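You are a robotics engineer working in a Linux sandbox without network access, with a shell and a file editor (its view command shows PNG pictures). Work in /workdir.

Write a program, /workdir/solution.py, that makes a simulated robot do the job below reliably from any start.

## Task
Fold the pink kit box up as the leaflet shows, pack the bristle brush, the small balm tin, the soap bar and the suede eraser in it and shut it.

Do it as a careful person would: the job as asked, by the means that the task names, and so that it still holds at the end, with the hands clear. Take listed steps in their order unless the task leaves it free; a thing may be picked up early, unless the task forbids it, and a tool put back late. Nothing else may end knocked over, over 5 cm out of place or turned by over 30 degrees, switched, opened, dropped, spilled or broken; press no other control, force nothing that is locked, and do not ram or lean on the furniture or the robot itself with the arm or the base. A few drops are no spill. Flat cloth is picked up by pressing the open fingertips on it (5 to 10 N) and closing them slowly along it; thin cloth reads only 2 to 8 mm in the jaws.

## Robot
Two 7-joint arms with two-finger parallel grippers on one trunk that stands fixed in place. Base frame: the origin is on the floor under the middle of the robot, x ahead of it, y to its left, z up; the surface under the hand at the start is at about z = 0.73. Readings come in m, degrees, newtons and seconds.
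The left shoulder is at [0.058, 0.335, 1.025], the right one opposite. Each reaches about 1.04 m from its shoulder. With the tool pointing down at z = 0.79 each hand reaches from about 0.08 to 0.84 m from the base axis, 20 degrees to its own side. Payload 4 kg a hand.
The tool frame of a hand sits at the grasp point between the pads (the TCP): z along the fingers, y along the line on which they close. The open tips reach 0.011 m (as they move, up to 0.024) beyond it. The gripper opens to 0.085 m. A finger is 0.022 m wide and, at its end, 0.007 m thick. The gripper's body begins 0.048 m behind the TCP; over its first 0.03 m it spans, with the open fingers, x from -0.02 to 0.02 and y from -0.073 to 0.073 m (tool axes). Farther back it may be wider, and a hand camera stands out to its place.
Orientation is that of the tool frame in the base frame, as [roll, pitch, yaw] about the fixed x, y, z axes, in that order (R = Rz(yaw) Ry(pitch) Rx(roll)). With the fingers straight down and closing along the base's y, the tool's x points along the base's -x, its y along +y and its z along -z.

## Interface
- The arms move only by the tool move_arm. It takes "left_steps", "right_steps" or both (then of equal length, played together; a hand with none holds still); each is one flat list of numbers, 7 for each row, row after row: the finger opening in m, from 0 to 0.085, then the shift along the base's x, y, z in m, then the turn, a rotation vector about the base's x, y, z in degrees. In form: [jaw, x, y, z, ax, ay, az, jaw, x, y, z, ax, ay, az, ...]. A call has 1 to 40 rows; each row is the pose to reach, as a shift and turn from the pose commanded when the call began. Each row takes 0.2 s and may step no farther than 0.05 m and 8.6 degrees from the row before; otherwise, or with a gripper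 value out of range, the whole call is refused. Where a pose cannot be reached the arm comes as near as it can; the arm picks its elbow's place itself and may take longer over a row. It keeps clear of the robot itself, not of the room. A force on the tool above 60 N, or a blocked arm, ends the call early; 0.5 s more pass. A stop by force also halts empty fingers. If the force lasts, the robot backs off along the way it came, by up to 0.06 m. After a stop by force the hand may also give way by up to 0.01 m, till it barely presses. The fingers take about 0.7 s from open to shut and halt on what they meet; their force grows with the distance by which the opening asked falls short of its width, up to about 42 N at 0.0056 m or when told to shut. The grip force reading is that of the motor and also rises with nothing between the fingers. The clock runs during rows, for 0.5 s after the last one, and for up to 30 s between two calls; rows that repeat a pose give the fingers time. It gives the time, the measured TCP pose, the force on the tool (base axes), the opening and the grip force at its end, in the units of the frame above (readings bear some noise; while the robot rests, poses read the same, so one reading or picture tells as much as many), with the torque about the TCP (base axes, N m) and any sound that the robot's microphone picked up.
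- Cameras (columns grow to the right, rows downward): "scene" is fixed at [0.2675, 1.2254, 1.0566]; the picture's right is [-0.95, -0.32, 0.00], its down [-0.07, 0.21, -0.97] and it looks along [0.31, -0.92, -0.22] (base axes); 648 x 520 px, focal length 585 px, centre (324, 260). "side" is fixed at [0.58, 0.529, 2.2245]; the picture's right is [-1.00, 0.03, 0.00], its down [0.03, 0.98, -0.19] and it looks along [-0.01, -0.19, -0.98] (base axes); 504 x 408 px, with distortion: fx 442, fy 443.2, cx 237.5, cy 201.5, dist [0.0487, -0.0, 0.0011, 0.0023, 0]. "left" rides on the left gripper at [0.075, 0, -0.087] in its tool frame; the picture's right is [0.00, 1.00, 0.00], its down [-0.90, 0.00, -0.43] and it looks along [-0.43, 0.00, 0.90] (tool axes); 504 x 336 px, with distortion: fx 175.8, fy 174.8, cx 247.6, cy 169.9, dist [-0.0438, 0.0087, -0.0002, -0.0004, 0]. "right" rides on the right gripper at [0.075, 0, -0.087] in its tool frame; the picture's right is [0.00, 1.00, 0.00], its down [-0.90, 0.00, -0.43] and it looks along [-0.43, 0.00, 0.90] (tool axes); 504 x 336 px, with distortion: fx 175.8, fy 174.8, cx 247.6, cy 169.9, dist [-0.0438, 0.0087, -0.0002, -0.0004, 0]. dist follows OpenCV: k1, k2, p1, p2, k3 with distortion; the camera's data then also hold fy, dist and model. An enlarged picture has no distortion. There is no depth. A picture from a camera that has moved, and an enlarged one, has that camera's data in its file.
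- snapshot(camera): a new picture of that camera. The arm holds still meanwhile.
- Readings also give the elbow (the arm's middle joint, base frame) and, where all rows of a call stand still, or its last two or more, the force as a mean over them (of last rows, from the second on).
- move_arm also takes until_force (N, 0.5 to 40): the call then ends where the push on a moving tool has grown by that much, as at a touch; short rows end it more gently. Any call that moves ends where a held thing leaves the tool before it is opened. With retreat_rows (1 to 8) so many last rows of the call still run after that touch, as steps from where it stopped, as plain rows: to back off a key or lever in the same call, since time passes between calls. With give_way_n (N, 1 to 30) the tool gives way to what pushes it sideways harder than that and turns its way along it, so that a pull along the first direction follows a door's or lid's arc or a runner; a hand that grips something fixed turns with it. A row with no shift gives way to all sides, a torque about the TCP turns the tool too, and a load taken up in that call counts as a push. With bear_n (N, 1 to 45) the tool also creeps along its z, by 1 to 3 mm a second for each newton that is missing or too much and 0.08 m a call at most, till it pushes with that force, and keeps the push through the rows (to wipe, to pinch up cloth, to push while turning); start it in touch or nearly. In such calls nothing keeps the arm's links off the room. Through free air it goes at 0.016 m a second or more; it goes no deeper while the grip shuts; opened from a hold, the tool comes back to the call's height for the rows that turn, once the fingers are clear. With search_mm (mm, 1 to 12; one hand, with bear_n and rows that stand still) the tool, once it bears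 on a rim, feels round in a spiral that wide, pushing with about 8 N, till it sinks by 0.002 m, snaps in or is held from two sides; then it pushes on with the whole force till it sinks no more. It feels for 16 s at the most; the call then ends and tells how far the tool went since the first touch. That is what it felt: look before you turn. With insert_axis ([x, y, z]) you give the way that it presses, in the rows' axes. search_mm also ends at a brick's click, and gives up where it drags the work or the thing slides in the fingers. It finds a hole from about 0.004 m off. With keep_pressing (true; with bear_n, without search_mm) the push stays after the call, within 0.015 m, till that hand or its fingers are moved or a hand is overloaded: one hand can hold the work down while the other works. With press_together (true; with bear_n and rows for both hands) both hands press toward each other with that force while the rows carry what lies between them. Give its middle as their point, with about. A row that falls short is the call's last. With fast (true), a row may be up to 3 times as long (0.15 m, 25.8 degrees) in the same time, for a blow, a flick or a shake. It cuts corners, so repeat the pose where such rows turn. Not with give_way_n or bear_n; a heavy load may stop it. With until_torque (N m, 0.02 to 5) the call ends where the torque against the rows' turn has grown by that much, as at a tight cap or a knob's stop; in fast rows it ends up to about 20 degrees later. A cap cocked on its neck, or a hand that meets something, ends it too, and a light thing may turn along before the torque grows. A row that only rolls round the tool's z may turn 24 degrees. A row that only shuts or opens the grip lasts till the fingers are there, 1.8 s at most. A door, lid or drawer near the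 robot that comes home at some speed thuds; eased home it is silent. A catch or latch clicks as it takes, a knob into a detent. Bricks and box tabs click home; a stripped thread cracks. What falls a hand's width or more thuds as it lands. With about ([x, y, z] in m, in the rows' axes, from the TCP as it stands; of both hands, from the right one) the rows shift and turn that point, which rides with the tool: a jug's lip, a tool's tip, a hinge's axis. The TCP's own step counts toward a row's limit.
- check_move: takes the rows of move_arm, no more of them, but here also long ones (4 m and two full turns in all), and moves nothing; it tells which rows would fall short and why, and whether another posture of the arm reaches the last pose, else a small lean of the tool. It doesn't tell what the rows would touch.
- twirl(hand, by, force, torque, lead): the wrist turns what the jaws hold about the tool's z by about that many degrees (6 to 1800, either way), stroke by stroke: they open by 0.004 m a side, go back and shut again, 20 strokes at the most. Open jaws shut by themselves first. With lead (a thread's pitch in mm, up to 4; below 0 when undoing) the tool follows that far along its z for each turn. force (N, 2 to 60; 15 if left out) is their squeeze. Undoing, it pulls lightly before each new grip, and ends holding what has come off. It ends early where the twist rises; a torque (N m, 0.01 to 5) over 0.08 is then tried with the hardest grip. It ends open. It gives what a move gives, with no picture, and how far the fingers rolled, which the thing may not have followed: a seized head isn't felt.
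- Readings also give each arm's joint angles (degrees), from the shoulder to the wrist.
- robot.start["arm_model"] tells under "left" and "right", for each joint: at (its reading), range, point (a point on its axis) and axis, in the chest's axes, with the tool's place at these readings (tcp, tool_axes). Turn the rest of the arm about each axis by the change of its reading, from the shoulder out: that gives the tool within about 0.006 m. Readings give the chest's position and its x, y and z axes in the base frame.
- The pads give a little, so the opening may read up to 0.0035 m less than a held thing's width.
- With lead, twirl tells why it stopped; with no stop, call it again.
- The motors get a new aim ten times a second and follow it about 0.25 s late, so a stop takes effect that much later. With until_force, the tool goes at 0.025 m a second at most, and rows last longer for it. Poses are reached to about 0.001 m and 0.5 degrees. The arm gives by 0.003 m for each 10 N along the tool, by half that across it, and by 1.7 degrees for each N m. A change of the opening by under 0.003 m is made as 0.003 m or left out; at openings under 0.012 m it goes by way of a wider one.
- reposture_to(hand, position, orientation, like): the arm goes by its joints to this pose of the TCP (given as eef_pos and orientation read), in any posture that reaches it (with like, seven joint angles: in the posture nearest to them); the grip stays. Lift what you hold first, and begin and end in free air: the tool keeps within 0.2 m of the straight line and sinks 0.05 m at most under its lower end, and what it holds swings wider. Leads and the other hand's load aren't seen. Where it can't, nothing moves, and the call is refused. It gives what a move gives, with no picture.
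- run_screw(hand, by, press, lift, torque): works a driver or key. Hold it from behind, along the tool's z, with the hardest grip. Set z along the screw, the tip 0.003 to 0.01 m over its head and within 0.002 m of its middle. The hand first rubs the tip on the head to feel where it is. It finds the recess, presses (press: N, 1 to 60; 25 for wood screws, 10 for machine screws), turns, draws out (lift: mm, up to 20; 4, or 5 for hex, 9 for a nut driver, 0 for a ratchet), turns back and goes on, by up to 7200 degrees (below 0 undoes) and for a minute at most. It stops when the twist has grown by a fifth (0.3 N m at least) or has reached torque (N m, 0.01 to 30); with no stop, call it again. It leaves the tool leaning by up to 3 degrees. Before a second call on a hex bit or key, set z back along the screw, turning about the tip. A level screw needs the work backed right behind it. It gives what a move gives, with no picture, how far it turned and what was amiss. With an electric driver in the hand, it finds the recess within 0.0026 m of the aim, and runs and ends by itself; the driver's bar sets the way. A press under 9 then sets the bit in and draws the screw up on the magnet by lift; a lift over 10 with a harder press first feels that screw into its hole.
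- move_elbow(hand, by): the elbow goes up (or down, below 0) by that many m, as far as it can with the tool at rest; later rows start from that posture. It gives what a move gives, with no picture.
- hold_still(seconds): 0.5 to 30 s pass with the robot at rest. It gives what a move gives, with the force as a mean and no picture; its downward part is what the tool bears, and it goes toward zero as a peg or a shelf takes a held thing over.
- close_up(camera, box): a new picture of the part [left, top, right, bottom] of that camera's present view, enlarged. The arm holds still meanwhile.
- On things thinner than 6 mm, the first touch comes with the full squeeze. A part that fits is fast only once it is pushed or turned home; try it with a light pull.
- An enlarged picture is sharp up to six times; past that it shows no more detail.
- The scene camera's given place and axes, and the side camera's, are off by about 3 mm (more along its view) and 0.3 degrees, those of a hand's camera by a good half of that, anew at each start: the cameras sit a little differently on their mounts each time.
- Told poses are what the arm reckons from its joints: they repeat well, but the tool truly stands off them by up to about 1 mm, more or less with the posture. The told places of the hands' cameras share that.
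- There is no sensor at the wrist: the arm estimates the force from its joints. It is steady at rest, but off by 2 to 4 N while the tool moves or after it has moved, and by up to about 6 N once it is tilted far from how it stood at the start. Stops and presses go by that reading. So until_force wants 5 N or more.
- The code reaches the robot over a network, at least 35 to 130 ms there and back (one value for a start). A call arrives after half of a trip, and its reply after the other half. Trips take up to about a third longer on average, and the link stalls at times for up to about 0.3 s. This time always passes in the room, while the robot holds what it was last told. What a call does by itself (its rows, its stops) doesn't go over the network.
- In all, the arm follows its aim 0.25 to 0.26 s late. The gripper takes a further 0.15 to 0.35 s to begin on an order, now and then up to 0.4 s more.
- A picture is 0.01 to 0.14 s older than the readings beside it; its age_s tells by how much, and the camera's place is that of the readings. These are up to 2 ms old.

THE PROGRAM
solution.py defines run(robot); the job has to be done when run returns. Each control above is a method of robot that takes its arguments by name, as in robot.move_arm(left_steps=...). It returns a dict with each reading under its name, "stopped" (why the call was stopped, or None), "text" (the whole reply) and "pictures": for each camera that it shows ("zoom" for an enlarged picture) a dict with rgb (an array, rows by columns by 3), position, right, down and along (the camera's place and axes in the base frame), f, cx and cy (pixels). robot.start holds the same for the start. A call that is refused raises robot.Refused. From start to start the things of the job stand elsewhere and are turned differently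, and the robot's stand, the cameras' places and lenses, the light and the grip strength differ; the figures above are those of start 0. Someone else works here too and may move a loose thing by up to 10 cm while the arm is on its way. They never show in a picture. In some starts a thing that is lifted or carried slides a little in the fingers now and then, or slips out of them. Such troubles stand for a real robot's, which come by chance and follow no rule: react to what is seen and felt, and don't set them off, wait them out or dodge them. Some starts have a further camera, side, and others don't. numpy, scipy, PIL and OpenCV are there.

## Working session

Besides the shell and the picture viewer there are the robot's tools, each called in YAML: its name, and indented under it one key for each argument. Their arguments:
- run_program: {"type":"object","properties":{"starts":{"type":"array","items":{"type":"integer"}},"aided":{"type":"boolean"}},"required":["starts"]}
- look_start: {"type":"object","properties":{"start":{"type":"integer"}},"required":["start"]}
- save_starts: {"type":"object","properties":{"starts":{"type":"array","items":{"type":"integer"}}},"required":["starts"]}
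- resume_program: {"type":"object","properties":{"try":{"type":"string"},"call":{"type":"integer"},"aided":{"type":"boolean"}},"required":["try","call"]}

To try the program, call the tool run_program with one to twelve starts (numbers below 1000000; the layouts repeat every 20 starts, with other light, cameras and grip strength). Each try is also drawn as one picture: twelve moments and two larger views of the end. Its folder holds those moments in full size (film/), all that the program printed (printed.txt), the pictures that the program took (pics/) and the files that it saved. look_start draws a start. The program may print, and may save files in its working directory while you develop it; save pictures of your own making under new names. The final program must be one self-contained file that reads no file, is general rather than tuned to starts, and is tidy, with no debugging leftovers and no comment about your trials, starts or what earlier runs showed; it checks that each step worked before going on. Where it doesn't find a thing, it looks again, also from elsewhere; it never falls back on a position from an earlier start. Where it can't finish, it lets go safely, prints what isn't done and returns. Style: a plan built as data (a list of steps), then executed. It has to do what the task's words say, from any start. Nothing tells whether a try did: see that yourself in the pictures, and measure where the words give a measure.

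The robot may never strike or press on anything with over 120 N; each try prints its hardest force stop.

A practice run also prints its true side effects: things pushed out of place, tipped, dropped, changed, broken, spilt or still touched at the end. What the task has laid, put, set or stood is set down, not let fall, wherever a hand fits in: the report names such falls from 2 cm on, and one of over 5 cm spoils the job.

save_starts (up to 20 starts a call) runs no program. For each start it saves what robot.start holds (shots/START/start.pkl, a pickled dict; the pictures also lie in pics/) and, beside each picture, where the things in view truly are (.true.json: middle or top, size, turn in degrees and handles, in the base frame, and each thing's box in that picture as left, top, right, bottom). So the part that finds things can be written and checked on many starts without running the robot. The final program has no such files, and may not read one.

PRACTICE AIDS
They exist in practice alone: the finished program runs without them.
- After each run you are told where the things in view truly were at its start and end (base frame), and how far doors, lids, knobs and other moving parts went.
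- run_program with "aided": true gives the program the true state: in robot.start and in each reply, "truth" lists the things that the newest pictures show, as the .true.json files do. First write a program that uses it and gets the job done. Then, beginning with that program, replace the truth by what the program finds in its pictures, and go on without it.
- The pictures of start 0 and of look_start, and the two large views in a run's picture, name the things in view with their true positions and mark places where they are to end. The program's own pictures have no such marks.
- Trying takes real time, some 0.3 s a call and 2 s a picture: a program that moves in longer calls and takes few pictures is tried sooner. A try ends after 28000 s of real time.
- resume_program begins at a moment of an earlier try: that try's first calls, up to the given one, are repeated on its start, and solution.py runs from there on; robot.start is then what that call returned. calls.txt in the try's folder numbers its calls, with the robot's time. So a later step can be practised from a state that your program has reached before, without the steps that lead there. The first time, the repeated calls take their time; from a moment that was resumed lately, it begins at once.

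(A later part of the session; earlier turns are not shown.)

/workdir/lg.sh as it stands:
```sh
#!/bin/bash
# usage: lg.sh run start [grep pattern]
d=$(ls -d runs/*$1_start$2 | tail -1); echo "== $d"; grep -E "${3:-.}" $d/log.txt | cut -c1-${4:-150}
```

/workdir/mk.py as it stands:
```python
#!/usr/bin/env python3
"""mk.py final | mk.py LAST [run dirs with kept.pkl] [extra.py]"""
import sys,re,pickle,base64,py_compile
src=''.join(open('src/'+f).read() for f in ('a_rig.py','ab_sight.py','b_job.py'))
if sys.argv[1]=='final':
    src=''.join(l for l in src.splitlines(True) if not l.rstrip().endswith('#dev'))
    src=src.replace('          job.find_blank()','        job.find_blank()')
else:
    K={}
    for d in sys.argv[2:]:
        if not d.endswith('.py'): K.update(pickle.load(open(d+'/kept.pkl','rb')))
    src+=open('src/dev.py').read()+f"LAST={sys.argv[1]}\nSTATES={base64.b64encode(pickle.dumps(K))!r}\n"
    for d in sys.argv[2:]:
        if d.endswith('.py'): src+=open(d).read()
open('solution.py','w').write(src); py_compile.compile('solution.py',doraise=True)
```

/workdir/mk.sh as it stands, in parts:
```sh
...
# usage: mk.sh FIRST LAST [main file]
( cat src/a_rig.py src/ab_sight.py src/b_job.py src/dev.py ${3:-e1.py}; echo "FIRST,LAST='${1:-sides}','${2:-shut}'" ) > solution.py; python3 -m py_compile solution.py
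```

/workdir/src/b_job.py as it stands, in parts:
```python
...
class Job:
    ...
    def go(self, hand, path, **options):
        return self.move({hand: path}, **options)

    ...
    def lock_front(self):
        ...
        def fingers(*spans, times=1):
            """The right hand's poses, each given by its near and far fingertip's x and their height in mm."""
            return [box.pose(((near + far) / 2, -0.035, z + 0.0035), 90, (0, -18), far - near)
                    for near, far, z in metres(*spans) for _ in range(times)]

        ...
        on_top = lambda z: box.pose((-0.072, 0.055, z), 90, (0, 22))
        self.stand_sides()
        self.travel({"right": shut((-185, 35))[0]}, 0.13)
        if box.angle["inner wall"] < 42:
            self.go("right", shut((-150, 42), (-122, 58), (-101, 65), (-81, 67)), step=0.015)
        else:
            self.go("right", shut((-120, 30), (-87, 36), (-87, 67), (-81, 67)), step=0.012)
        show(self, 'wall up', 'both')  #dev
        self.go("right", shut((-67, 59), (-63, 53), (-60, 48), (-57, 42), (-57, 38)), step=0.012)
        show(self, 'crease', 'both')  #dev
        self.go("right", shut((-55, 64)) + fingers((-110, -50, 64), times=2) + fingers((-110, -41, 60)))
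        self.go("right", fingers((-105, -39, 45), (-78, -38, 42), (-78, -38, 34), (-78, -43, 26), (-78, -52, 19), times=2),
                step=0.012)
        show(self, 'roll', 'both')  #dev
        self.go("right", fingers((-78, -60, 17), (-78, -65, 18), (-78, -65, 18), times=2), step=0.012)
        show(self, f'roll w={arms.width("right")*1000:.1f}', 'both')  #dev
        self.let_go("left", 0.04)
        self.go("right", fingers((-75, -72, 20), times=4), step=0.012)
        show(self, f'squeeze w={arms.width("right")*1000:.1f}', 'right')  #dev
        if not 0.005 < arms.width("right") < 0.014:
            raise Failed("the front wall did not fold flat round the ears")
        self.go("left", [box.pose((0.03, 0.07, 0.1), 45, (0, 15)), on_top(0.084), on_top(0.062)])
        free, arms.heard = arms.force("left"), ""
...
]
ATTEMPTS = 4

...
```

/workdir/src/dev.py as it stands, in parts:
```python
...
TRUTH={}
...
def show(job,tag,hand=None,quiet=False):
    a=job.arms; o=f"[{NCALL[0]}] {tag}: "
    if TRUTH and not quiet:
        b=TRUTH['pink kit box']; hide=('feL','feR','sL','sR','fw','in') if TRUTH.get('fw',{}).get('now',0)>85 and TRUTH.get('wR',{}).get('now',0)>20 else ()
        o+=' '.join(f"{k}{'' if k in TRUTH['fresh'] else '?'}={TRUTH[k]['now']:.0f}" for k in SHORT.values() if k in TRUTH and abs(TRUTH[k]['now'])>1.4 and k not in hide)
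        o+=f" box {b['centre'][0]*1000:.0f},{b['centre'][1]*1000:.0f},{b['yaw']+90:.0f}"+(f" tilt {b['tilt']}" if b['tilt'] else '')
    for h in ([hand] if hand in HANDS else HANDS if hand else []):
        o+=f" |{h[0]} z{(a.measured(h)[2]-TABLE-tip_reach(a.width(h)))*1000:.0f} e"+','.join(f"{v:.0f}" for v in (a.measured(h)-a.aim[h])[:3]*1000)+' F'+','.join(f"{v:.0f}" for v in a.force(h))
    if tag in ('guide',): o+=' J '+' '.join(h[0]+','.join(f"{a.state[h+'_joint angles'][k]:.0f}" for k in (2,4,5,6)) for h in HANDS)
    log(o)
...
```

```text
truly, at the start (base frame, m): pink kit box middle [0.562, 0.262, 0.731], turned -92.0 degrees; bristle brush middle [0.605, -0.06, 0.749], turned -90.0 degrees; pink kit box inside top [0.563, 0.262, 0.733], turned -92.0 degrees; small balm tin middle [0.53, 0.005, 0.748], turned -90.0 degrees; soap bar middle [0.525, -0.088, 0.748], turned -86.0 degrees; suede eraser middle [0.452, -0.03, 0.747], turned -95.0 degrees; goods board middle [0.53, -0.04, 0.734], turned -90.0 degrees; pink kit box front wall middle [0.46, 0.266, 0.731], turned to -0.0 degrees (shut 90.0, open 0.0); pink kit box wall top middle [0.432, 0.267, 0.731], turned to -0.0 degrees (shut 90.0, open 0.0); pink kit box right front ear middle [0.455, 0.15, 0.731], turned to -0.0 degrees (shut 90.0, open 0.0); pink kit box right side middle [0.558, 0.146, 0.731], turned to 0.0 degrees (shut 90.0, open 0.0); pink kit box inner wall middle [0.405, 0.267, 0.731], turned to 0.0 degrees (shut 90.0, open 0.0); pink kit box left front ear middle [0.463, 0.382, 0.731], turned to -0.0 degrees (shut 90.0, open 0.0); pink kit box left side middle [0.565, 0.378, 0.731], turned to 0.0 degrees (shut 90.0, open 0.0); pink kit box back wall middle [0.663, 0.259, 0.731],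 turned to -0.0 degrees (shut 90.0, open 0.0); pink kit box right back ear middle [0.658, 0.143, 0.731], turned to 0.0 degrees (shut 90.0, open 0.0)
truly, at the end (base frame, m): pink kit box middle [0.439, 0.272, 0.731], turned -90.0 degrees; bristle brush middle [0.469, 0.305, 0.743], turned -90.0 degrees; pink kit box inside top [0.44, 0.272, 0.733], turned -90.0 degrees; small balm tin middle [0.418, 0.309, 0.742], turned -90.0 degrees; soap bar middle [0.418, 0.231, 0.742], turned -90.0 degrees; suede eraser middle [0.473, 0.226, 0.741], turned -90.0 degrees; pink kit box left lid wing middle [0.442, 0.36, 0.758], turned to 87.8 degrees (shut 90.0, open 0.0); pink kit box left back ear middle [0.512, 0.336, 0.756], turned to 89.8 degrees (shut 90.0, open 0.0); pink kit box right lid wing middle [0.441, 0.185, 0.758], turned to 87.8 degrees (shut 90.0, open 0.0); pink kit box left side middle [0.439, 0.364, 0.756], turned to 89.5 degrees (shut 90.0, open 0.0); pink kit box lid middle [0.443, 0.272, 0.777], turned to 92.3 degrees (shut 90.0, open 0.0); pink kit box right side middle [0.438, 0.181, 0.756], turned to 89.5 degrees (shut 90.0, open 0.0); pink kit box back wall middle [0.515, 0.272, 0.756], turned to 90.3 degrees (shut 90.0, open 0.0); pink kit box wall top middle [0.365, 0.273, 0.781], turned to 85.2 degrees (shut 90.0, open 0.0); pink kit box left front ear middle [0.366, 0.335, 0.756], turned to 89.6 degrees (shut 90.0, open 0.0); pink kit box right front ear middle [0.365, 0.21, 0.756], turned to 89.6 degrees (shut 90.0, open 0.0)
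truly, parts that move: pink kit box front wall turns from 90 (shut) to 0 (open) degrees: -0 at the start, -0.1 to 90.5 on the way, 89.4 at the end; pink kit box wall top turns from 90 (shut) to 0 (open) degrees: -0 at the start, -0 to 90.5 on the way, 85.2 at the end; pink kit box right front ear turns from 90 (shut) to 0 (open) degrees: -0 at the start, -5.3 to 171 on the way, 89.6 at the end; pink kit box right side turns from 90 (shut) to 0 (open) degrees: 0 at the start, 0 to 137.7 on the way, 89.5 at the end; pink kit box inner wall turns from 90 (shut) to 0 (open) degrees: 0 at the start, 0 to 115.6 on the way, 93.9 at the end; pink kit box left front ear turns from 90 (shut) to 0 (open) degrees: -0 at the start, -3.1 to 171.7 on the way, 89.6 at the end; pink kit box left side turns from 90 (shut) to 0 (open) degrees: 0 at the start, 0 to 136.3 on the way, 89.5 at the end; pink kit box back wall turns from 90 (shut) to 0 (open) degrees: -0 at the start, -2.3 to 90.6 on the way, 90.3 at the end
packing the suede eraser: stopped in row 4 (left hand): the held thing left the tool; the commanded pose is now the measured one
The box is folded, packed and shut.

start 70: the program ran to its end; ended at 563 s after 285 calls; force stops 0; side effects: none; picture: runs/055_start70/film.png
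truly, at the start (base frame, m): pink kit box middle [0.466, 0.163, 0.731], turned -91.0 degrees; bristle brush middle [0.505, -0.16, 0.749], turned -90.0 degrees; pink kit box inside top [0.467, 0.163, 0.733], turned -91.0 degrees; small balm tin middle [0.43, -0.095, 0.748], turned -90.0 degrees; soap bar middle [0.425, -0.188, 0.748], turned -86.0 degrees; suede eraser middle [0.352, -0.13, 0.747], turned -95.0 degrees; pink kit box back wall middle [0.567, 0.161, 0.731], turned to -0.0 degrees (shut 90.0, open 0.0); pink kit box right back ear middle [0.563, 0.045, 0.731], turned to 0.0 degrees (shut 90.0, open 0.0); pink kit box right side middle [0.463, 0.047, 0.731], turned to 0.0 degrees (shut 90.0, open 0.0); pink kit box lid middle [0.663, 0.158, 0.731], turned to 0.0 degrees (shut 90.0, open 0.0); pink kit box left back ear middle [0.569, 0.277, 0.731], turned to 0.0 degrees (shut 90.0, open 0.0); goods board middle [0.43, -0.14, 0.734], turned -90.0 degrees; pink kit box left side middle [0.469, 0.28, 0.731], turned to 0.0 degrees (shut 90.0, open 0.0); pink kit box right lid wing middle [0.663, 0.053, 0.731], turned to 0.0 degrees (shut 90.0, open 0.0); pink kit box front wall middle [0.364, 0.166, 0.731], turned to -0.0 degrees (shut 90.0, open 0.0); pink kit box right front ear middle [0.36, 0.05, 0.731], turned to -0.0 degrees (shut 90.0, open 0.0)
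truly, at the end (base frame, m): pink kit box middle [0.437, 0.164, 0.731], turned -89.0 degrees; bristle brush middle [0.466, 0.199, 0.743], turned -89.0 degrees; pink kit box inside top [0.438, 0.164, 0.733], turned -89.0 degrees; small balm tin middle [0.414, 0.201, 0.742], turned -89.0 degrees; soap bar middle [0.417, 0.127, 0.742], turned -88.0 degrees; suede eraser middle [0.473, 0.121, 0.741], turned -88.0 degrees; pink kit box left lid wing middle [0.437, 0.252, 0.758], turned to 87.8 degrees (shut 90.0, open 0.0); pink kit box right back ear middle [0.51, 0.101, 0.756], turned to 92.0 degrees (shut 90.0, open 0.0); pink kit box right lid wing middle [0.441, 0.076, 0.758], turned to 87.8 degrees (shut 90.0, open 0.0); pink kit box left back ear middle [0.507, 0.229, 0.756], turned to 93.6 degrees (shut 90.0, open 0.0); pink kit box left side middle [0.435, 0.255, 0.756], turned to 89.6 degrees (shut 90.0, open 0.0); pink kit box right side middle [0.438, 0.072, 0.756], turned to 89.6 degrees (shut 90.0, open 0.0); pink kit box lid middle [0.441, 0.164, 0.777], turned to 92.2 degrees (shut 90.0, open 0.0); pink kit box back wall middle [0.513, 0.165, 0.756], turned to 90.4 degrees (shut 90.0, open 0.0); pink kit box wall top middle [0.363, 0.162, 0.781], turned to 88.5 degrees (shut 90.0, open 0.0); pink kit box left front ear middle [0.362, 0.225, 0.756], turned to 89.6 degrees (shut 90.0, open 0.0)
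truly, parts that move: pink kit box back wall turns from 90 (shut) to 0 (open) degrees: -0 at the start, -0.9 to 90.7 on the way, 90.4 at the end; pink kit box right back ear turns from 90 (shut) to 0 (open) degrees: 0 at the start, -4.7 to 172 on the way, 92 at the end; pink kit box right side turns from 90 (shut) to 0 (open) degrees: 0 at the start, 0 to 137.2 on the way, 89.6 at the end; pink kit box lid turns from 90 (shut) to 0 (open) degrees: 0 at the start, -0.6 to 92.2 on the way, 92.2 at the end; pink kit box left back ear turns from 90 (shut) to 0 (open) degrees: 0 at the start, -4.7 to 172 on the way, 93.6 at the end; pink kit box left side turns from 90 (shut) to 0 (open) degrees: 0 at the start, 0 to 137.2 on the way, 89.6 at the end; pink kit box right lid wing turns from 90 (shut) to 0 (open) degrees: 0 at the start, 0 to 93.8 on the way, 87.8 at the end; pink kit box front wall turns from 90 (shut) to 0 (open) degrees: -0 at the start, -0.1 to 90.6 on the way, 89.4 at the end
The box is folded, packed and shut.

start 76: the program ran to its end; ended at 413 s after 196 calls; force stops 0; side effects: none; picture: runs/055_start76/film.png
truly, at the start (base frame, m): pink kit box middle [0.435, 0.155, 0.731], turned -90.0 degrees; bristle brush middle [0.505, -0.16, 0.749], turned -90.0 degrees; pink kit box inside top [0.437, 0.155, 0.733], turned -90.0 degrees; small balm tin middle [0.43, -0.095, 0.748], turned -90.0 degrees; soap bar middle [0.425, -0.188, 0.748], turned -86.0 degrees; suede eraser middle [0.352, -0.13, 0.747], turned -95.0 degrees; goods board middle [0.43, -0.14, 0.734], turned -90.0 degrees; pink kit box left side middle [0.435, 0.271, 0.731], turned to 0.0 degrees (shut 90.0, open 0.0); pink kit box front wall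 middle [0.334, 0.155, 0.731], turned to -0.0 degrees (shut 90.0, open 0.0); pink kit box back wall middle [0.537, 0.155, 0.731], turned to -0.0 degrees (shut 90.0, open 0.0); pink kit box wall top middle [0.306, 0.155, 0.731], turned to -0.0 degrees (shut 90.0, open 0.0); pink kit box left front ear middle [0.333, 0.271, 0.731], turned to -0.0 degrees (shut 90.0, open 0.0); pink kit box left back ear middle [0.536, 0.271, 0.731], turned to 0.0 degrees (shut 90.0, open 0.0); pink kit box right side middle [0.435, 0.039, 0.731], turned to 0.0 degrees (shut 90.0, open 0.0); pink kit box inner wall middle [0.279, 0.155, 0.731], turned to 0.0 degrees (shut 90.0, open 0.0); pink kit box right front ear middle [0.333, 0.039, 0.731], turned to -0.0 degrees (shut 90.0, open 0.0)
truly, at the end (base frame, m): pink kit box middle [0.442, 0.138, 0.732], turned -95.0 degrees; bristle brush middle [0.505, -0.16, 0.749], turned -90.0 degrees; pink kit box inside top [0.444, 0.138, 0.733], turned -95.0 degrees; small balm tin middle [0.43, -0.095, 0.748], turned -90.0 degrees; soap bar middle [0.425, -0.188, 0.748], turned -86.0 degrees; suede eraser middle [0.352, -0.13, 0.747], turned -95.0 degrees; pink kit box left back ear middle [0.523, 0.204, 0.764], turned to 87.1 degrees (shut 90.0, open 0.0); pink kit box right back ear middle [0.51, 0.057, 0.764], turned to 87.0 degrees (shut 90.0, open 0.0); pink kit box left side middle [0.451, 0.237, 0.755], turned to 70.9 degrees (shut 90.0, open 0.0); pink kit box right side middle [0.433, 0.038, 0.755], turned to 69.3 degrees (shut 90.0, open 0.0); pink kit box right front ear middle [0.362, 0.072, 0.765], turned to 88.9 degrees (shut 90.0, open 0.0); pink kit box left front ear middle [0.375, 0.216, 0.764], turned to 88.9 degrees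 (shut 90.0, open 0.0); pink kit box back wall middle [0.543, 0.129, 0.732], turned to -0.0 degrees (shut 90.0, open 0.0); pink kit box inner wall middle [0.323, 0.148, 0.769], turned to 71.6 degrees (shut 90.0, open 0.0); pink kit box left lid wing middle [0.651, 0.225, 0.732], turned to 0.0 degrees (shut 90.0, open 0.0); pink kit box right lid wing middle [0.633, 0.015, 0.732], turned to 0.1 degrees (shut 90.0, open 0.0)
truly, parts that move: pink kit box left side turns from 90 (shut) to 0 (open) degrees: 0 at the start, 0 to 137.8 on the way, 70.9 at the end; pink kit box front wall turns from 90 (shut) to 0 (open) degrees: -0 at the start, -0.9 to 90.4 on the way, 12.7 at the end; pink kit box back wall turns from 90 (shut) to 0 (open) degrees: -0 at the start, -1.8 to 0.8 on the way, -0 at the end; pink kit box wall top turns from 90 (shut) to 0 (open) degrees: -0 at the start, -0.1 to 97.8 on the way, 28.3 at the end; pink kit box left front ear turns from 90 (shut) to 0 (open) degrees: -0 at the start, -5.6 to 171.9 on the way, 88.9 at the end; pink kit box left back ear turns from 90 (shut) to 0 (open) degrees: 0 at the start, -5.6 to 172 on the way, 87.1 at the end; pink kit box right side turns from 90 (shut) to 0 (open) degrees: 0 at the start, 0 to 137 on the way, 69.3 at the end; pink kit box inner wall turns from 90 (shut) to 0 (open) degrees: 0 at the start, 0 to 127.5 on the way, 71.6 at the end
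roll the front wall over the ears and lock it: the front wall did not fold flat round the ears
roll the front wall over the ears and lock it: the front wall stands at 50 degrees, the wall top stands at 52 degrees, the inner wall stands at 44 degrees, the left side stands at 72 degrees, the right side stands at 71 degrees
roll the front wall over the ears and lock it: the front wall did not fold flat round the ears
roll the front wall over the ears and lock it: the front wall stands at 50 degrees, the wall top stands at 37 degrees, the inner wall stands at 35 degrees, the left side stands at 72 degrees, the right side stands at 71 degrees
roll the front wall over the ears and lock it: the front wall stands at 12 degrees, the wall top stands at 10 degrees, the left side stands at 69 degrees, the right side stands at 70 degrees
roll the front wall over the ears and lock it: the front wall did not fold flat round the ears
roll the front wall over the ears and lock it: the front wall stands at 12 degrees, the wall top stands at 9 degrees, the left side stands at 72 degrees, the right side stands at 70 degrees
Stopped: the front wall stands at 12 degrees, the wall top stands at 9 degrees, the left side stands at 72 degrees, the right side stands at 70 degrees. Not done: roll the front wall over the ears and lock it; draw the tray within reach; fold the lid's right wing; fold the lid's left wing; fold the lid's flap; raise the back wall; pack the brush, the tin, the soap and the eraser; lower the lid with its wings inside; shut the lid with its flap tucked in.

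start 77: the program ran to its end; ended at 266 s after 129 calls; force stops 0; side effects: none; picture: runs/055_start77/film.png
truly, at the start (base frame, m): pink kit box middle [0.435, 0.155, 0.731], turned -90.0 degrees; bristle brush middle [0.505, -0.16, 0.749], turned -90.0 degrees; pink kit box inside top [0.437, 0.155, 0.733], turned -90.0 degrees; small balm tin middle [0.43, -0.095, 0.748], turned -90.0 degrees; soap bar middle [0.425, -0.188, 0.748], turned -86.0 degrees; suede eraser middle [0.352, -0.13, 0.747], turned -95.0 degrees; pink kit box back wall middle [0.537, 0.155, 0.731], turned to -0.0 degrees (shut 90.0, open 0.0); pink kit box lid middle [0.633, 0.155, 0.731], turned to 0.0 degrees (shut 90.0, open 0.0); pink kit box left back ear middle [0.536, 0.271, 0.731], turned to 0.0 degrees (shut 90.0, open 0.0); pink kit box right back ear middle [0.536, 0.039, 0.731], turned to 0.0 degrees (shut 90.0, open 0.0); pink kit box left side middle [0.435, 0.271, 0.731], turned to 0.0 degrees (shut 90.0, open 0.0); pink kit box right side middle [0.435, 0.039, 0.731], turned to 0.0 degrees (shut 90.0, open 0.0); pink kit box left lid wing middle [0.636, 0.261, 0.731], turned to 0.0 degrees (shut 90.0, open 0.0); pink kit box right lid wing middle [0.636, 0.049, 0.731], turned to 0.0 degrees (shut 90.0, open 0.0); goods board middle [0.43, -0.14, 0.734], turned -90.0 degrees; pink kit box front wall middle [0.334, 0.155, 0.731], turned to -0.0 degrees (shut 90.0, open 0.0)
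truly, at the end (base frame, m): pink kit box middle [0.512, -0.375, 0.732], turned 99.0 degrees; bristle brush middle [0.488, -0.192, 0.749], turned -107.0 degrees; small balm tin middle [0.43, -0.095, 0.748], turned -90.0 degrees; soap bar middle [0.425, -0.188, 0.748], turned -86.0 degrees; suede eraser middle [0.352, -0.13, 0.747], turned -95.0 degrees; goods board middle [0.43, -0.14, 0.734], turned -90.0 degrees
truly, parts that move: pink kit box back wall turns from 90 (shut) to 0 (open) degrees: -0 at the start, -1.7 to 0.6 on the way, 0.1 at the end; pink kit box lid turns from 90 (shut) to 0 (open) degrees: 0 at the start, 0 to 0 on the way, -0 at the end; pink kit box left back ear turns from 90 (shut) to 0 (open) degrees: 0 at the start, -3.7 to 171.6 on the way, 88.2 at the end; pink kit box right back ear turns from 90 (shut) to 0 (open) degrees: 0 at the start, -4.4 to 172 on the way, 88.3 at the end; pink kit box left side turns from 90 (shut) to 0 (open) degrees: 0 at the start, 0 to 136.6 on the way, 70.2 at the end; pink kit box right side turns from 90 (shut) to 0 (open) degrees: 0 at the start, 0 to 137 on the way, 70.2 at the end; pink kit box left lid wing turns from 90 (shut) to 0 (open) degrees: 0 at the start, 0 to 0 on the way, 0 at the end; pink kit box right lid wing turns from 90 (shut) to 0 (open) degrees: 0 at the start, 0 to 0 on the way, 0 at the end
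roll the front wall over the ears and lock it: the front wall did not fold flat round the ears
roll the front wall over the ears and lock it: the front wall stands at 49 degrees, the wall top stands at 53 degrees, the inner wall stands at 41 degrees, the left side stands at 71 degrees, the right side stands at 71 degrees
roll the front wall over the ears and lock it: the front wall did not fold flat round the ears
Stopped: stopped in row 21 (right hand): the arm was blocked; the commanded pose is now the measured one. Not done: roll the front wall over the ears and lock it; draw the tray within reach; fold the lid's right wing; fold the lid's left wing; fold the lid's flap; raise the back wall; pack the brush, the tin, the soap and the eraser; lower the lid with its wings inside; shut the lid with its flap tucked in.

start 79: the program ran to its end; ended at 324 s after 141 calls; force stops 0; side effects: none; picture: runs/055_start79/film.png
truly, at the start (base frame, m): pink kit box middle [0.435, 0.155, 0.731], turned -90.0 degrees; bristle brush middle [0.505, -0.16, 0.749], turned -90.0 degrees; pink kit box inside top [0.437, 0.155, 0.733], turned -90.0 degrees; small balm tin middle [0.43, -0.095, 0.748], turned -90.0 degrees; soap bar middle [0.425, -0.188, 0.748], turned -86.0 degrees; suede eraser middle [0.352, -0.13, 0.747], turned -95.0 degrees; pink kit box back wall middle [0.537, 0.155, 0.731], turned to -0.0 degrees (shut 90.0, open 0.0); pink kit box left back ear middle [0.536, 0.271, 0.731], turned to 0.0 degrees (shut 90.0, open 0.0); pink kit box left side middle [0.435, 0.271, 0.731], turned to 0.0 degrees (shut 90.0, open 0.0); pink kit box lid middle [0.633, 0.155, 0.731], turned to 0.0 degrees (shut 90.0, open 0.0); pink kit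 box left lid wing middle [0.636, 0.261, 0.731], turned to 0.0 degrees (shut 90.0, open 0.0); pink kit box right back ear middle [0.536, 0.039, 0.731], turned to 0.0 degrees (shut 90.0, open 0.0); pink kit box front wall middle [0.334, 0.155, 0.731], turned to -0.0 degrees (shut 90.0, open 0.0); pink kit box left front ear middle [0.333, 0.271, 0.731], turned to -0.0 degrees (shut 90.0, open 0.0); pink kit box right side middle [0.435, 0.039, 0.731], turned to 0.0 degrees (shut 90.0, open 0.0); pink kit box wall top middle [0.306, 0.155, 0.731], turned to -0.0 degrees (shut 90.0, open 0.0)
truly, at the end (base frame, m): pink kit box middle [0.539, -0.048, 0.752], turned 163.0 degrees; bristle brush middle [0.488, -0.151, 0.749], turned -118.0 degrees; pink kit box inside top [0.539, -0.049, 0.753], turned 163.0 degrees; small balm tin middle [0.43, -0.095, 0.748], turned -90.0 degrees; soap bar middle [0.425, -0.188, 0.748], turned -86.0 degrees; suede eraser middle [0.352, -0.13, 0.747], turned -95.0 degrees; pink kit box right back ear middle [0.45, -0.094, 0.796], turned to 86.7 degrees (shut 90.0, open 0.0); pink kit box right side middle [0.446, -0.016, 0.779], turned to 70.6 degrees (shut 90.0, open 0.0); pink kit box right front ear middle [0.494, 0.046, 0.778], turned to 90.2 degrees (shut 90.0, open 0.0); pink kit box left back ear middle [0.591, -0.137, 0.79], turned to 88.0 degrees (shut 90.0, open 0.0); pink kit box back wall middle [0.51, -0.144, 0.764], turned to -1.5 degrees (shut 90.0, open 0.0); pink kit box left front ear middle [0.633, 0.005, 0.772], turned to 88.3 degrees (shut 90.0, open 0.0); pink kit box inner wall middle [0.581, 0.087, 0.76], turned to 30.2 degrees (shut 90.0, open 0.0); pink kit box left side middle [0.637, -0.075, 0.77], turned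 to 69.8 degrees (shut 90.0, open 0.0); pink kit box front wall middle [0.568, 0.048, 0.739], turned to -0.3 degrees (shut 90.0, open 0.0); pink kit box wall top middle [0.576, 0.074, 0.737], turned to 39.8 degrees (shut 90.0, open 0.0)
truly, parts that move: pink kit box back wall turns from 90 (shut) to 0 (open) degrees: -0 at the start, -1.5 to 8.2 on the way, -1.5 at the end; pink kit box left back ear turns from 90 (shut) to 0 (open) degrees: 0 at the start, -5.7 to 172 on the way, 88 at the end; pink kit box left side turns from 90 (shut) to 0 (open) degrees: 0 at the start, 0 to 137.8 on the way, 69.8 at the end; pink kit box lid turns from 90 (shut) to 0 (open) degrees: 0 at the start, 0 to 0 on the way, -0 at the end; pink kit box left lid wing turns from 90 (shut) to 0 (open) degrees: 0 at the start, 0 to 0 on the way, 0 at the end; pink kit box right back ear turns from 90 (shut) to 0 (open) degrees: 0 at the start, -5 to 171.7 on the way, 86.7 at the end; pink kit box front wall turns from 90 (shut) to 0 (open) degrees: -0 at the start, -6.9 to 90.4 on the way, -0.3 at the end; pink kit box left front ear turns from 90 (shut) to 0 (open) degrees: -0 at the start, -5.7 to 172 on the way, 88.3 at the end
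roll the front wall over the ears and lock it: the front wall did not fold flat round the ears
roll the front wall over the ears and lock it: the front wall stands at 49 degrees, the wall top stands at 55 degrees, the inner wall stands at 41 degrees, the left side stands at 72 degrees, the right side stands at 72 degrees
roll the front wall over the ears and lock it: the front wall did not fold flat round the ears
Stopped: the box can't be made out. Not done: roll the front wall over the ears and lock it; draw the tray within reach; fold the lid's right wing; fold the lid's left wing; fold the lid's flap; raise the back wall; pack the brush, the tin, the soap and the eraser; lower the lid with its wings inside; shut the lid with its flap tucked in.
```

```bash
cd /workdir; for s in 65 68 76 77 79; do echo "== $s"; sed -n '/== lift_front/,/== lock_front/p' runs/055_start$s/log.txt | grep -v PRINT | cut -c1-175 | sed 's/feL?*=[0-9]* feR?*=[0-9]* beL?*=[0-9]* beR?*=[0-9]* //' | head -10; done;  for s in 53 41 63 69 70; do echo "== $s"; sed -n '/== lift_front/,/== lock_front/p' runs/055_start$s/log.txt | grep -E "==|off|wall up|crease|roll" | cut -c1-175 | sed 's/feL?*=[0-9]* feR?*=[0-9]* beL?*=[0-9]* beR?*=[0-9]* //' | head -7; done
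```

```text
== 65
[94] == lift_front  t=170 [463.6 111.2   0.8] m0.98 fw=37/37 in=21/21 err [ 0.  -0.5 -0.2]
[97] ears: sL=92 sR=92 fw=36 in=21 box 463,112,1 |l z35 e2,-2,6 F-2,-1,14
[98] off: sL=92 sR=92 fw?=36 in?=21 box 463,112,1 |l z35 e1,-2,6 F-2,-1,12
[100] wall up: sL=92 sR=92 fw=87 top=6 in=29 box 463,112,1 |l z34 e1,-2,5 F-2,-1,12 |r z70 e-1,-1,0 F-1,-0,1
[101] crease: sL=92 sR=92 fw=90 top=69 in=38 box 469,113,1 |l z34 e1,-1,5 F-1,-1,11 |r z53 e1,2,13 F-2,-3,22
[103] roll: sL=92 sR=92 fw=89 top=94 in=59 box 469,113,1 |l z34 e1,-1,5 F-2,-1,12 |r z22 e2,-1,1 F3,0,4
[104] roll w=20.4: sL=92 sR=92 fw=89 top=96 in=64 box 466,113,0 |l z34 e1,-1,4 F-2,-1,11 |r z21 e4,0,0 F6,2,1
   STOP 105 row 4 (left hand): the held thing left the tool; the commanded pose is now the measured on
[107] squeeze w=19.2: sL=89 sR=89 fw=89 top=90 in=72 box 461,113,0 tilt 1 |r z23 e1,0,0 F2,-1,2
[112] == lock_front  t=216 [455.7 111.7  -0.6] m0.98 fw=50/50 top=53/54 in=41/41 sL=72/71 sR=71/70 err [-0.5 -0.  -0.1]
== 68
[97] == lift_front  t=167 [503.7 114.    2.5] m0.98 fw=37/38 in=22/21 err [-0.2  0.3 -0.1]
[100] ears: sL=92 sR=92 fw=37 in=21 box 503,115,3 |l z36 e2,-1,7 F1,1,10
[101] off: sL=92 sR=92 fw?=37 in?=21 box 503,115,3 |l z35 e2,-1,6 F0,0,11
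[103] wall up: sL=92 sR=92 fw=87 top=5 in=29 box 504,115,3 tilt 1 |l z35 e2,-0,6 F0,0,10 |r z70 e-0,-1,0 F-2,0,-1
[104] crease: sL=92 sR=92 fw=90 top=68 in=38 box 509,116,3 |l z34 e3,-0,5 F1,0,8 |r z52 e1,3,12 F-4,-2,18
[106] roll: sL=92 sR=92 fw=89 top=98 in=52 box 509,116,3 |l z34 e3,-0,5 F1,1,9 |r z24 e2,-0,3 F3,1,3
[107] roll w=20.1: sL=92 sR=92 fw=89 top=96 in=64 box 506,116,2 |l z34 e2,-1,5 F-1,-0,10 |r z22 e3,0,1 F5,1,2
   STOP 108 row 4 (left hand): the held thing left the tool; the commanded pose is now the measured on
[110] squeeze w=18.9: sL=89 sR=89 fw=89 top=90 in=73 box 501,116,2 |r z23 e0,1,1 F1,1,1
[115] == lock_front  t=213 [498.1 115.7   1.4] m0.97 fw=52/50 top=47/53 in=46/42 sL=72/70 sR=71/70 err [-0.3  0.5 -0.1]
== 76
[94] == lift_front  t=169 [435.4 154.8  -0. ] m0.98 fw=36/36 in=19/19 err [-0.5  0.1 -0.1]
[97] ears: sL=92 sR=91 fw=36 in=19 box 435,155,0 |l z35 e2,-1,6 F-0,-2,13
[98] off: sL=92 sR=92 fw?=36 in?=19 box 435,155,0 |l z34 e1,-0,5 F-1,-2,11
[100] wall up: sL=92 sR=92 fw=87 top=6 in=26 box 435,155,0 |l z34 e1,-0,5 F-0,-2,10 |r z69 e-0,0,0 F-6,0,3
[101] crease: sL=92 sR=92 fw=90 top=69 in=35 box 440,156,0 |l z33 e1,-0,4 F-0,-2,10 |r z54 e-0,2,14 F-9,-4,26
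[103] roll: sL=92 sR=92 fw=89 top=98 in=52 box 440,156,0 |l z33 e1,-0,4 F-1,-2,10 |r z24 e2,0,3 F1,1,6
[104] roll w=20.8: sL=92 sR=92 fw=89 top=96 in=63 box 436,156,-1 |l z33 e1,-0,4 F-1,-2,8 |r z22 e3,1,1 F3,1,1
   STOP 105 row 4 (left hand): the held thing left the tool; the commanded pose is now the measured on
[107] squeeze w=19.1: sL=89 sR=89 fw=89 top=90 in=72 box 432,155,-1 tilt 1 |r z23 e1,-0,1 F0,1,1
[112] == lock_front  t=216 [428.  153.8  -0.8] m0.98 fw=50/50 top=52/54 in=44/40 sL=72/71 sR=71/71 err [-0.1  0.3 -0.2]
== 77
[94] == lift_front  t=169 [436.3 153.8   0. ] m0.98 fw=38/38 in=21/20 err [ 1.  -0.4 -0.1]
[97] ears: sL=92 sR=92 fw=37 in=20 box 435,155,0 |l z37 e3,-1,8 F-0,-2,14
[98] off: sL=92 sR=92 fw?=37 in?=20 box 435,155,0 |l z37 e3,-1,7 F-1,-2,15
[100] wall up: sL=92 sR=92 fw=88 top=6 in=28 box 435,155,0 tilt 1 |l z37 e3,-1,7 F-1,-2,15 |r z70 e-0,0,0 F-3,0,2
[101] crease: sL=92 sR=92 fw=90 top=67 in=35 box 441,157,0 |l z36 e2,0,7 F1,0,12 |r z55 e-3,2,15 F-11,-6,27
[103] roll: sL=92 sR=92 fw=89 top=91 in=61 box 441,157,0 |l z36 e3,-0,7 F-0,0,14 |r z23 e3,1,2 F3,-2,3
[104] roll w=19.9: sL=92 sR=92 fw=89 top=93 in=68 box 438,156,0 |l z35 e2,-1,6 F-1,-2,13 |r z21 e4,1,1 F6,0,1
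[106] squeeze w=18.7: sL=89 sR=89 fw=89 top=87 in=76 box 433,155,-1 tilt 1 |r z23 e0,0,0 F1,-1,2
[111] == lock_front  t=213 [430.9 154.   -1. ] m0.98 fw=49/50 top=53/50 in=41/43 sL=71/70 sR=71/70 err [ 0.6 -0.3 -0. ]
== 79
[97] == lift_front  t=172 [436.1 155.3   0.3] m0.98 fw=38/38 in=22/22 err [0.7 0.1 0.1]
[100] ears: sL=92 sR=91 fw=37 in=22 box 435,155,0 |l z35 e2,-1,6 F0,-1,12
[101] off: sL=92 sR=92 fw?=37 in?=22 box 435,155,0 |l z34 e1,-1,5 F1,-0,11
[103] wall up: sL=92 sR=92 fw=87 top=5 in=30 box 435,155,0 |l z33 e1,-1,4 F1,-0,9 |r z69 e-0,-1,-0 F-3,-2,0
[104] crease: sL=92 sR=92 fw=90 top=69 in=42 box 439,156,0 |l z33 e1,-1,4 F1,0,9 |r z53 e2,3,12 F-1,-4,17
[106] roll: sL=92 sR=92 fw=88 top=96 in=55 box 439,156,0 |l z33 e1,-1,4 F1,-0,10 |r z23 e3,-0,2 F4,-3,4
[107] roll w=20.8: sL=92 sR=92 fw=89 top=94 in=66 box 435,155,0 |l z32 e1,-1,3 F0,-1,9 |r z21 e3,-1,1 F7,-3,1
   STOP 108 row 4 (left hand): the held thing left the tool; the commanded pose is now the measured on
[110] squeeze w=18.5: sL=89 sR=89 fw=89 top=86 in=78 box 432,156,0 tilt 1 |r z24 e1,0,1 F1,-2,1
[115] == lock_front  t=219 [428.5 154.9  -0.3] m0.97 fw=49/50 top=55/52 in=41/43 sL=72/71 sR=72/71 err [0.3 0.2 0.2]
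== 53
[96] == lift_front  t=169 [456.1 161.2  -0.9] m0.98 fw=31/31 in=24/22 err [ 0.9 -0.2  0.2]
[100] off: sL=92 sR=92 fw?=31 top?=3 in?=22 box 455,162,-1 |l z37 e3,-1,8 F1,2,14
[102] wall up: sL=92 sR=92 fw=86 top=7 in=30 box 455,162,-1 |l z37 e3,-1,8 F0,2,13 |r z69 e-0,-1,-0 F-1,3,-1
[103] crease: sL=92 sR=92 fw=90 top=68 in=45 box 455,162,-1 |l z37 e3,-1,8 F0,2,13 |r z51 e1,3,10 F-2,1,15
[105] roll: sL=92 sR=92 fw=90 top=72 in=76 box 455,162,-1 |l z37 e3,-1,8 F0,2,14 |r z25 e0,1,4 F1,0,7
[106] roll w=14.8: sL=92 sR=92 fw=90 top=72 in=99 box 455,162,-1 |l z37 e3,-1,8 F0,2,14 |r z20 e0,-0,-0 F5,2,-0
[118] == lock_front  t=220 [460.  161.6  -1. ] m0.98 fw=88/89 top=90/94 in=90/85 sL=90/90 sR=91/90 err [ 1.2 -0.6  0.3]
== 41
[96] == lift_front  t=170 [437.4 154.5   0.5] m0.98 fw=35/35 in=19/19 err [ 0.3 -0.8  0. ]
[100] off: sL=92 sR=92 fw?=34 in?=19 box 436,156,1 |l z36 e3,-1,7 F-2,-1,15
[102] wall up: sL=92 sR=92 fw=87 top=6 in=27 box 436,156,1 |l z36 e3,-1,7 F-1,-1,14 |r z69 e-0,-0,-0 F-2,-2,1
[103] crease: sL=92 sR=92 fw=90 top=69 in=36 box 442,157,0 |l z35 e3,-1,6 F0,-1,13 |r z53 e1,3,13 F-4,-4,23
[105] roll: sL=92 sR=92 fw=88 top=97 in=52 box 442,157,0 |l z35 e3,-1,6 F-0,-1,13 |r z24 e3,0,3 F2,-1,5
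[106] roll w=19.6: sL=92 sR=92 fw=89 top=92 in=68 box 439,157,0 |l z35 e3,-1,6 F-1,-1,13 |r z22 e4,-0,2 F4,-1,1
[119] == lock_front  t=224 [441.9 158.5   0.4] m0.98 fw=88/89 top=91/94 in=89/85 sL=90/90 sR=90/90 err [ 0.5 -0.3  0.2]
== 63
[95] == lift_front  t=176 [503.5 123.6   0.1] m0.98 fw=35/36 in=21/19 err [-0.1 -0.1 -0.1]
[99] off: sL=92 sR=92 fw?=35 in?=19 box 504,124,1 |l z37 e3,-2,8 F-0,0,14
[101] wall up: sL=92 sR=92 fw=86 top=6 in=26 box 504,124,1 |l z37 e3,-2,8 F0,-0,13 |r z69 e-1,-1,0 F-2,0,-1
[102] crease: sL=92 sR=92 fw=90 top=69 in=41 box 504,124,1 |l z37 e3,-2,8 F0,-0,13 |r z51 e1,2,11 F-5,-1,18
[105] roll: sL=92 sR=92 fw=90 top=74 in=75 box 504,124,1 |l z37 e3,-2,8 F0,-1,14 |r z24 e1,-0,3 F0,-2,5
[106] roll w=15.2: sL=92 sR=92 fw=90 top=74 in=97 box 504,124,0 |l z37 e3,-2,8 F-0,-1,14 |r z20 e1,-0,-0 F2,1,-1
[118] == lock_front  t=231 [504.5 124.8  -0.3] m0.98 fw=89/89 top=90/91 in=89/88 sL=90/89 sR=90/89 err [-0.5 -0.  -0.3]
== 69
[101] == lift_front  t=175 [567.6 263.5  -1.8] m0.98 fw=37/35 in=22/25 err [ 0.5 -0.9  0.1]
[105] off: sL=92 sR=92 fw?=35 in?=25 box 567,266,-2 |l z37 e3,-1,8 F0,3,12
[107] wall up: sL=92 sR=92 fw=86 top=5 in=33 box 567,266,-2 tilt 1 |l z37 e3,-1,8 F1,3,11 |r z70 e-1,-0,0 F-3,-2,-1
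[108] crease: sL=92 sR=92 fw=90 top=65 in=44 box 571,266,-2 |l z36 e3,-1,7 F1,3,11 |r z52 e1,3,11 F-4,-1,10
[110] roll: sL=92 sR=92 fw=90 top=67 in=80 box 571,266,-2 |l z36 e3,-1,8 F-0,3,11 |r z26 e2,-0,4 F1,-1,2
[111] roll w=13.3: sL=92 sR=92 fw=90 top=68 in=105 box 570,266,-2 |l z36 e3,-1,8 F-0,3,11 |r z21 e2,0,0 F3,-1,-1
[124] == lock_front  t=229 [575.1 266.8  -2. ] m0.98 fw=88/89 top=90/90 in=89/89 sL=89/89 sR=90/89 err [-0.1 -0.8 -0.1]
== 70
[97] == lift_front  t=180 [469.5 166.5  -0.9] m0.98 fw=28/29 in=26/26 err [-0.2 -0.1  0.1]
[101] off: sL=92 sR=92 fw?=29 in?=26 box 469,168,-1 |l z34 e2,-0,5 F-2,-1,11
[103] wall up: sL=92 sR=92 fw=84 top=6 in=34 box 469,168,-1 |l z34 e2,-0,5 F-2,-1,11 |r z69 e-1,-0,-0 F1,-2,-2
[104] crease: sL=92 sR=92 fw=90 top=68 in=42 box 474,169,-1 |l z33 e2,0,4 F-1,-1,10 |r z53 e1,3,13 F-1,-1,18
[106] roll: sL=92 sR=92 fw=90 top=68 in=86 box 474,169,-1 |l z33 e2,0,4 F-2,-1,10 |r z24 e2,0,3 F5,1,4
[108] roll w=13.7: sL=92 sR=92 fw=89 top=67 in=105 box 471,169,-1 |l z33 e2,-1,4 F-1,-0,11 |r z20 e2,0,-0 F6,1,-2
[121] == lock_front  t=238 [475.1 169.2  -0.8] m0.98 fw=88/89 top=89/90 in=90/89 sL=90/89 sR=90/89 err [-0.3 -0.4  0.2]
```

```bash
cd /workdir && ./lg.sh 055 41 "squeeze|lock:|home|drag|NOTE" 200; python3 - <<'EOF'
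p='src/b_job.py'; s=open(p).read()
a=s.index('''        self.go("right", shut((-67, 59), (-63, 53)''')
b=s.index('''        self.go("right", fingers((-78, -60, 17)''')
s=s[:a]+'''        self.go("right", shut((-67, 59), (-55, 57)), step=0.012)
        show(self, 'crease', 'both')  #dev
        self.go("right", fingers((-110, -50, 60), times=2) + fingers((-110, -41, 56)))
        show(self, 'open', 'both')  #dev
        self.go("right", fingers((-105, -38, 44), (-75, -35, 42), times=3), step=0.012)
        show(self, 'upright', 'both')  #dev
        self.go("right", fingers((-75, -36, 34), (-76, -43, 26), (-77, -52, 19), times=2), step=0.012)
        show(self, 'roll', 'both')  #dev
'''+s[b:]
s=s.replace("ATTEMPTS = 4","ATTEMPTS = 4")
open(p,'w').write(s)
p='src/dev.py'; s=open(p).read()
s=s.replace("hide=('feL','feR','sL','sR','fw','in') if TRUTH.get('fw',{}).get('now',0)>85 and TRUTH.get('wR',{}).get('now',0)>20 else ()","hide=('feL','feR','sL','sR','fw','in') if TRUTH.get('fw',{}).get('now',0)>85 and TRUTH.get('wR',{}).get('now',0)>20 else [k for k in ('feL','feR','beL','beR') if 83<TRUTH.get(k,{}).get('now',0)<94]")
open(p,'w').write(s)
EOF
echo "ATTEMPTS=1" > x_once.py; ./mk.py 6 runs/055_start{65,68,76,77,79} x_once.py; sed -n '/def lock_front/,/def draw_near/p' src/b_job.py | grep -v '#dev' | sed -n 12,26p
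```

```text
== runs/055_start41
[109] squeeze w=12.9: sL=88 sR=88 feL=90 feR=90 beL=90 beR=87 fw=90 top=71 in=103 box 437,157,-1 |r z23 e0,1,1 F-0,-1,3
   NOTE 112 heard: click, click
[113] lock: sL=89 sR=89 feL=90 feR=90 beL=90 beR=87 fw=90 top=92 in=89 box 437,157,0 |l z53 e2,1,17 F-1,-0,48 |r z22 e0,0,-0 F2,-1,-1
[114] home: sL=90 sR=90 feL=90 feR=90 beL=90 beR=87 fw=90 top=94 in=87 box 437,157,0 |l z53 e2,1,17 F-1,-0,48 |r z15 e-0,-0,-0 F-1,-2,0
        self.stand_sides()
        self.travel({"right": shut((-185, 35))[0]}, 0.13)
        if box.angle["inner wall"] < 42:
            self.go("right", shut((-150, 42), (-122, 58), (-101, 65), (-81, 67)), step=0.015)
        else:
            self.go("right", shut((-120, 30), (-87, 36), (-87, 67), (-81, 67)), step=0.012)
        self.go("right", shut((-67, 59), (-55, 57)), step=0.012)
        self.go("right", fingers((-110, -50, 60), times=2) + fingers((-110, -41, 56)))
        self.go("right", fingers((-105, -38, 44), (-75, -35, 42), times=3), step=0.012)
        self.go("right", fingers((-75, -36, 34), (-76, -43, 26), (-77, -52, 19), times=2), step=0.012)
        self.go("right", fingers((-78, -60, 17), (-78, -65, 18), (-78, -65, 18), times=2), step=0.012)
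        self.let_go("left", 0.04)
        self.go("right", fingers((-75, -72, 20), times=4), step=0.012)
        if not 0.005 < arms.width("right") < 0.014:
            raise Failed("the front wall did not fold flat round the ears")
```

resume_program:
  try: "055_start76"
  call: 94
  aided: true

```text
start 76: the program ran to its end; ended at 233 s after 27 calls; force stops 0; side effects: none; picture: runs/056_start76/film.png
truly, at the start (base frame, m): pink kit box middle [0.435, 0.155, 0.731], turned -90.0 degrees; bristle brush middle [0.505, -0.16, 0.749], turned -90.0 degrees; pink kit box inside top [0.437, 0.155, 0.733], turned -90.0 degrees; small balm tin middle [0.43, -0.095, 0.748], turned -90.0 degrees; soap bar middle [0.425, -0.188, 0.748], turned -86.0 degrees; suede eraser middle [0.352, -0.13, 0.747], turned -95.0 degrees; goods board middle [0.43, -0.14, 0.734], turned -90.0 degrees; pink kit box left side middle [0.435, 0.271, 0.731], turned to 0.0 degrees (shut 90.0, open 0.0); pink kit box front wall middle [0.334, 0.155, 0.731], turned to -0.0 degrees (shut 90.0, open 0.0); pink kit box back wall middle [0.537, 0.155, 0.731], turned to -0.0 degrees (shut 90.0, open 0.0); pink kit box wall top middle [0.306, 0.155, 0.731], turned to -0.0 degrees (shut 90.0, open 0.0); pink kit box left front ear middle [0.333, 0.271, 0.731], turned to -0.0 degrees (shut 90.0, open 0.0); pink kit box left back ear middle [0.536, 0.271, 0.731], turned to 0.0 degrees (shut 90.0, open 0.0); pink kit box right side middle [0.435, 0.039, 0.731], turned to 0.0 degrees (shut 90.0, open 0.0); pink kit box inner wall middle [0.279, 0.155, 0.731], turned to 0.0 degrees (shut 90.0, open 0.0); pink kit box right front ear middle [0.333, 0.039, 0.731], turned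 to -0.0 degrees (shut 90.0, open 0.0)
truly, at the end (base frame, m): pink kit box middle [0.569, 0.163, 0.732], turned -84.0 degrees; bristle brush middle [0.505, -0.16, 0.749], turned -90.0 degrees; pink kit box inside top [0.57, 0.163, 0.733], turned -84.0 degrees; small balm tin middle [0.43, -0.095, 0.748], turned -90.0 degrees; soap bar middle [0.425, -0.188, 0.748], turned -86.0 degrees; suede eraser middle [0.352, -0.13, 0.747], turned -95.0 degrees; pink kit box left back ear middle [0.635, 0.243, 0.764], turned to 89.0 degrees (shut 90.0, open 0.0); pink kit box right back ear middle [0.649, 0.097, 0.764], turned to 88.9 degrees (shut 90.0, open 0.0); pink kit box left side middle [0.559, 0.262, 0.755], turned to 70.9 degrees (shut 90.0, open 0.0); pink kit box right side middle [0.578, 0.063, 0.755], turned to 70.5 degrees (shut 90.0, open 0.0); pink kit box left front ear middle [0.488, 0.227, 0.764], turned to 89.0 degrees (shut 90.0, open 0.0); pink kit box right front ear middle [0.501, 0.083, 0.764], turned to 85.5 degrees (shut 90.0, open 0.0); pink kit box back wall middle [0.669, 0.173, 0.732], turned to 0.0 degrees (shut 90.0, open 0.0); pink kit box inner wall middle [0.444, 0.15, 0.794], turned to 19.4 degrees (shut 90.0, open 0.0); pink kit box wall top middle [0.456, 0.152, 0.769], turned to 1.9 degrees (shut 90.0, open 0.0); pink kit box front wall middle [0.475, 0.153, 0.749], turned to 45.5 degrees (shut 90.0, open 0.0)
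truly, parts that move: pink kit box left side turns from 90 (shut) to 0 (open) degrees: 0 at the start, 0 to 137.8 on the way, 70.9 at the end; pink kit box front wall turns from 90 (shut) to 0 (open) degrees: -0 at the start, -0.1 to 90.6 on the way, 45.5 at the end; pink kit box back wall turns from 90 (shut) to 0 (open) degrees: -0 at the start, -0 to 0.2 on the way, 0 at the end; pink kit box wall top turns from 90 (shut) to 0 (open) degrees: -0 at the start, -0 to 14.3 on the way, 1.9 at the end; pink kit box left front ear turns from 90 (shut) to 0 (open) degrees: -0 at the start, -5.6 to 171.9 on the way, 89 at the end; pink kit box left back ear turns from 90 (shut) to 0 (open) degrees: 0 at the start, -5.6 to 172 on the way, 89 at the end; pink kit box right side turns from 90 (shut) to 0 (open) degrees: 0 at the start, 0 to 137 on the way, 70.5 at the end; pink kit box inner wall turns from 90 (shut) to 0 (open) degrees: 0 at the start, 0 to 39 on the way, 19.4 at the end
roll the front wall over the ears and lock it: the front wall did not fold flat round the ears
roll the front wall over the ears and lock it: the front wall stands at 45 degrees, the wall top stands at -4 degrees, the inner wall stands at 27 degrees, the left side stands at 72 degrees, the right side stands at 71 degrees
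Stopped: the front wall stands at 45 degrees, the wall top stands at -4 degrees, the inner wall stands at 27 degrees, the left side stands at 72 degrees, the right side stands at 71 degrees. Not done: roll the front wall over the ears and lock it; draw the tray within reach; fold the lid's right wing; fold the lid's left wing; fold the lid's flap; raise the back wall; pack the brush, the tin, the soap and the eraser; lower the lid with its wings inside; shut the lid with its flap tucked in.
```

```bash
cd /workdir; ./lg.sh 056 76 . 170
```

```text
== runs/056_start76
[3] == flat  t=171 [435.2 154.6  -0. ] m0.98  err [-0.7 -0.1 -0.1]
[6] ears: sL=92 sR=92 fw=36 in=19 box 435,157,0 |l z36 e3,-1,7 F-2,1,12
[7] off: sL=92 sR=92 fw?=36 in?=19 box 435,157,0 |l z35 e2,-1,6 F-2,0,11
[9] wall up: sL=92 sR=92 fw=87 top=6 in=26 box 435,157,0 |l z34 e2,-1,5 F-1,0,11 |r z69 e-1,0,-1 F-6,-1,2
[10] crease: sL=92 sR=92 beL=98 beR=103 fw=91 top=14 in=36 box 451,159,1 |l z33 e2,-0,5 F-1,0,9 |r z64 e-1,2,5 F-7,-1,12
   STOP 11 row 3 (left hand): the held thing left the tool; the commanded pose is now the measured on
[12] open: sL=71 sR=71 fw=46 top=2 in=19 box 569,163,6 |l z27 e-0,-0,-0 F-1,0,-1 |r z59 e-1,-0,0 F-1,-0,1
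[13] upright: sL=71 sR=71 fw=46 top=2 in=19 box 569,163,6 |l z27 e-0,-0,-0 F-1,-0,-1 |r z44 e-0,-1,-0 F-3,2,1
[14] roll: sL=71 sR=71 fw=46 top=2 in=19 box 569,163,6 |l z27 e-0,-0,-0 F-1,0,-1 |r z22 e0,-0,0 F-2,-1,4
[15] roll w=13.2: sL=71 sR=71 fw=46 top=2 in=19 box 569,163,6 |l z27 e-0,-0,-0 F-1,-0,-1 |r z20 e0,-1,-0 F-1,-1,2
[17] squeeze w=2.6: sL=71 sR=70 fw=46 top=2 in=19 box 569,163,6 |r z22 e-0,-0,0 F-1,-1,1
   PRINT roll the front wall over the ears and lock it: the front wall did not fold flat round the ears
[25] == lock_front  t=226 [568.  162.6   5.6] m0.98 fw=45/46 top=-4/2 in=27/19 sL=72/71 sR=71/70 err [-0.8 -0.2 -0.1]
   PRINT roll the front wall over the ears and lock it: the front wall stands at 45 degrees, the wall top stands at -4 degrees, the inner wall stands at 27 degrees, the l
   PRINT Stopped: the front wall stands at 45 degrees, the wall top stands at -4 degrees, the inner wall stands at 27 degrees, the left side stands at 72 degrees, the rig
```

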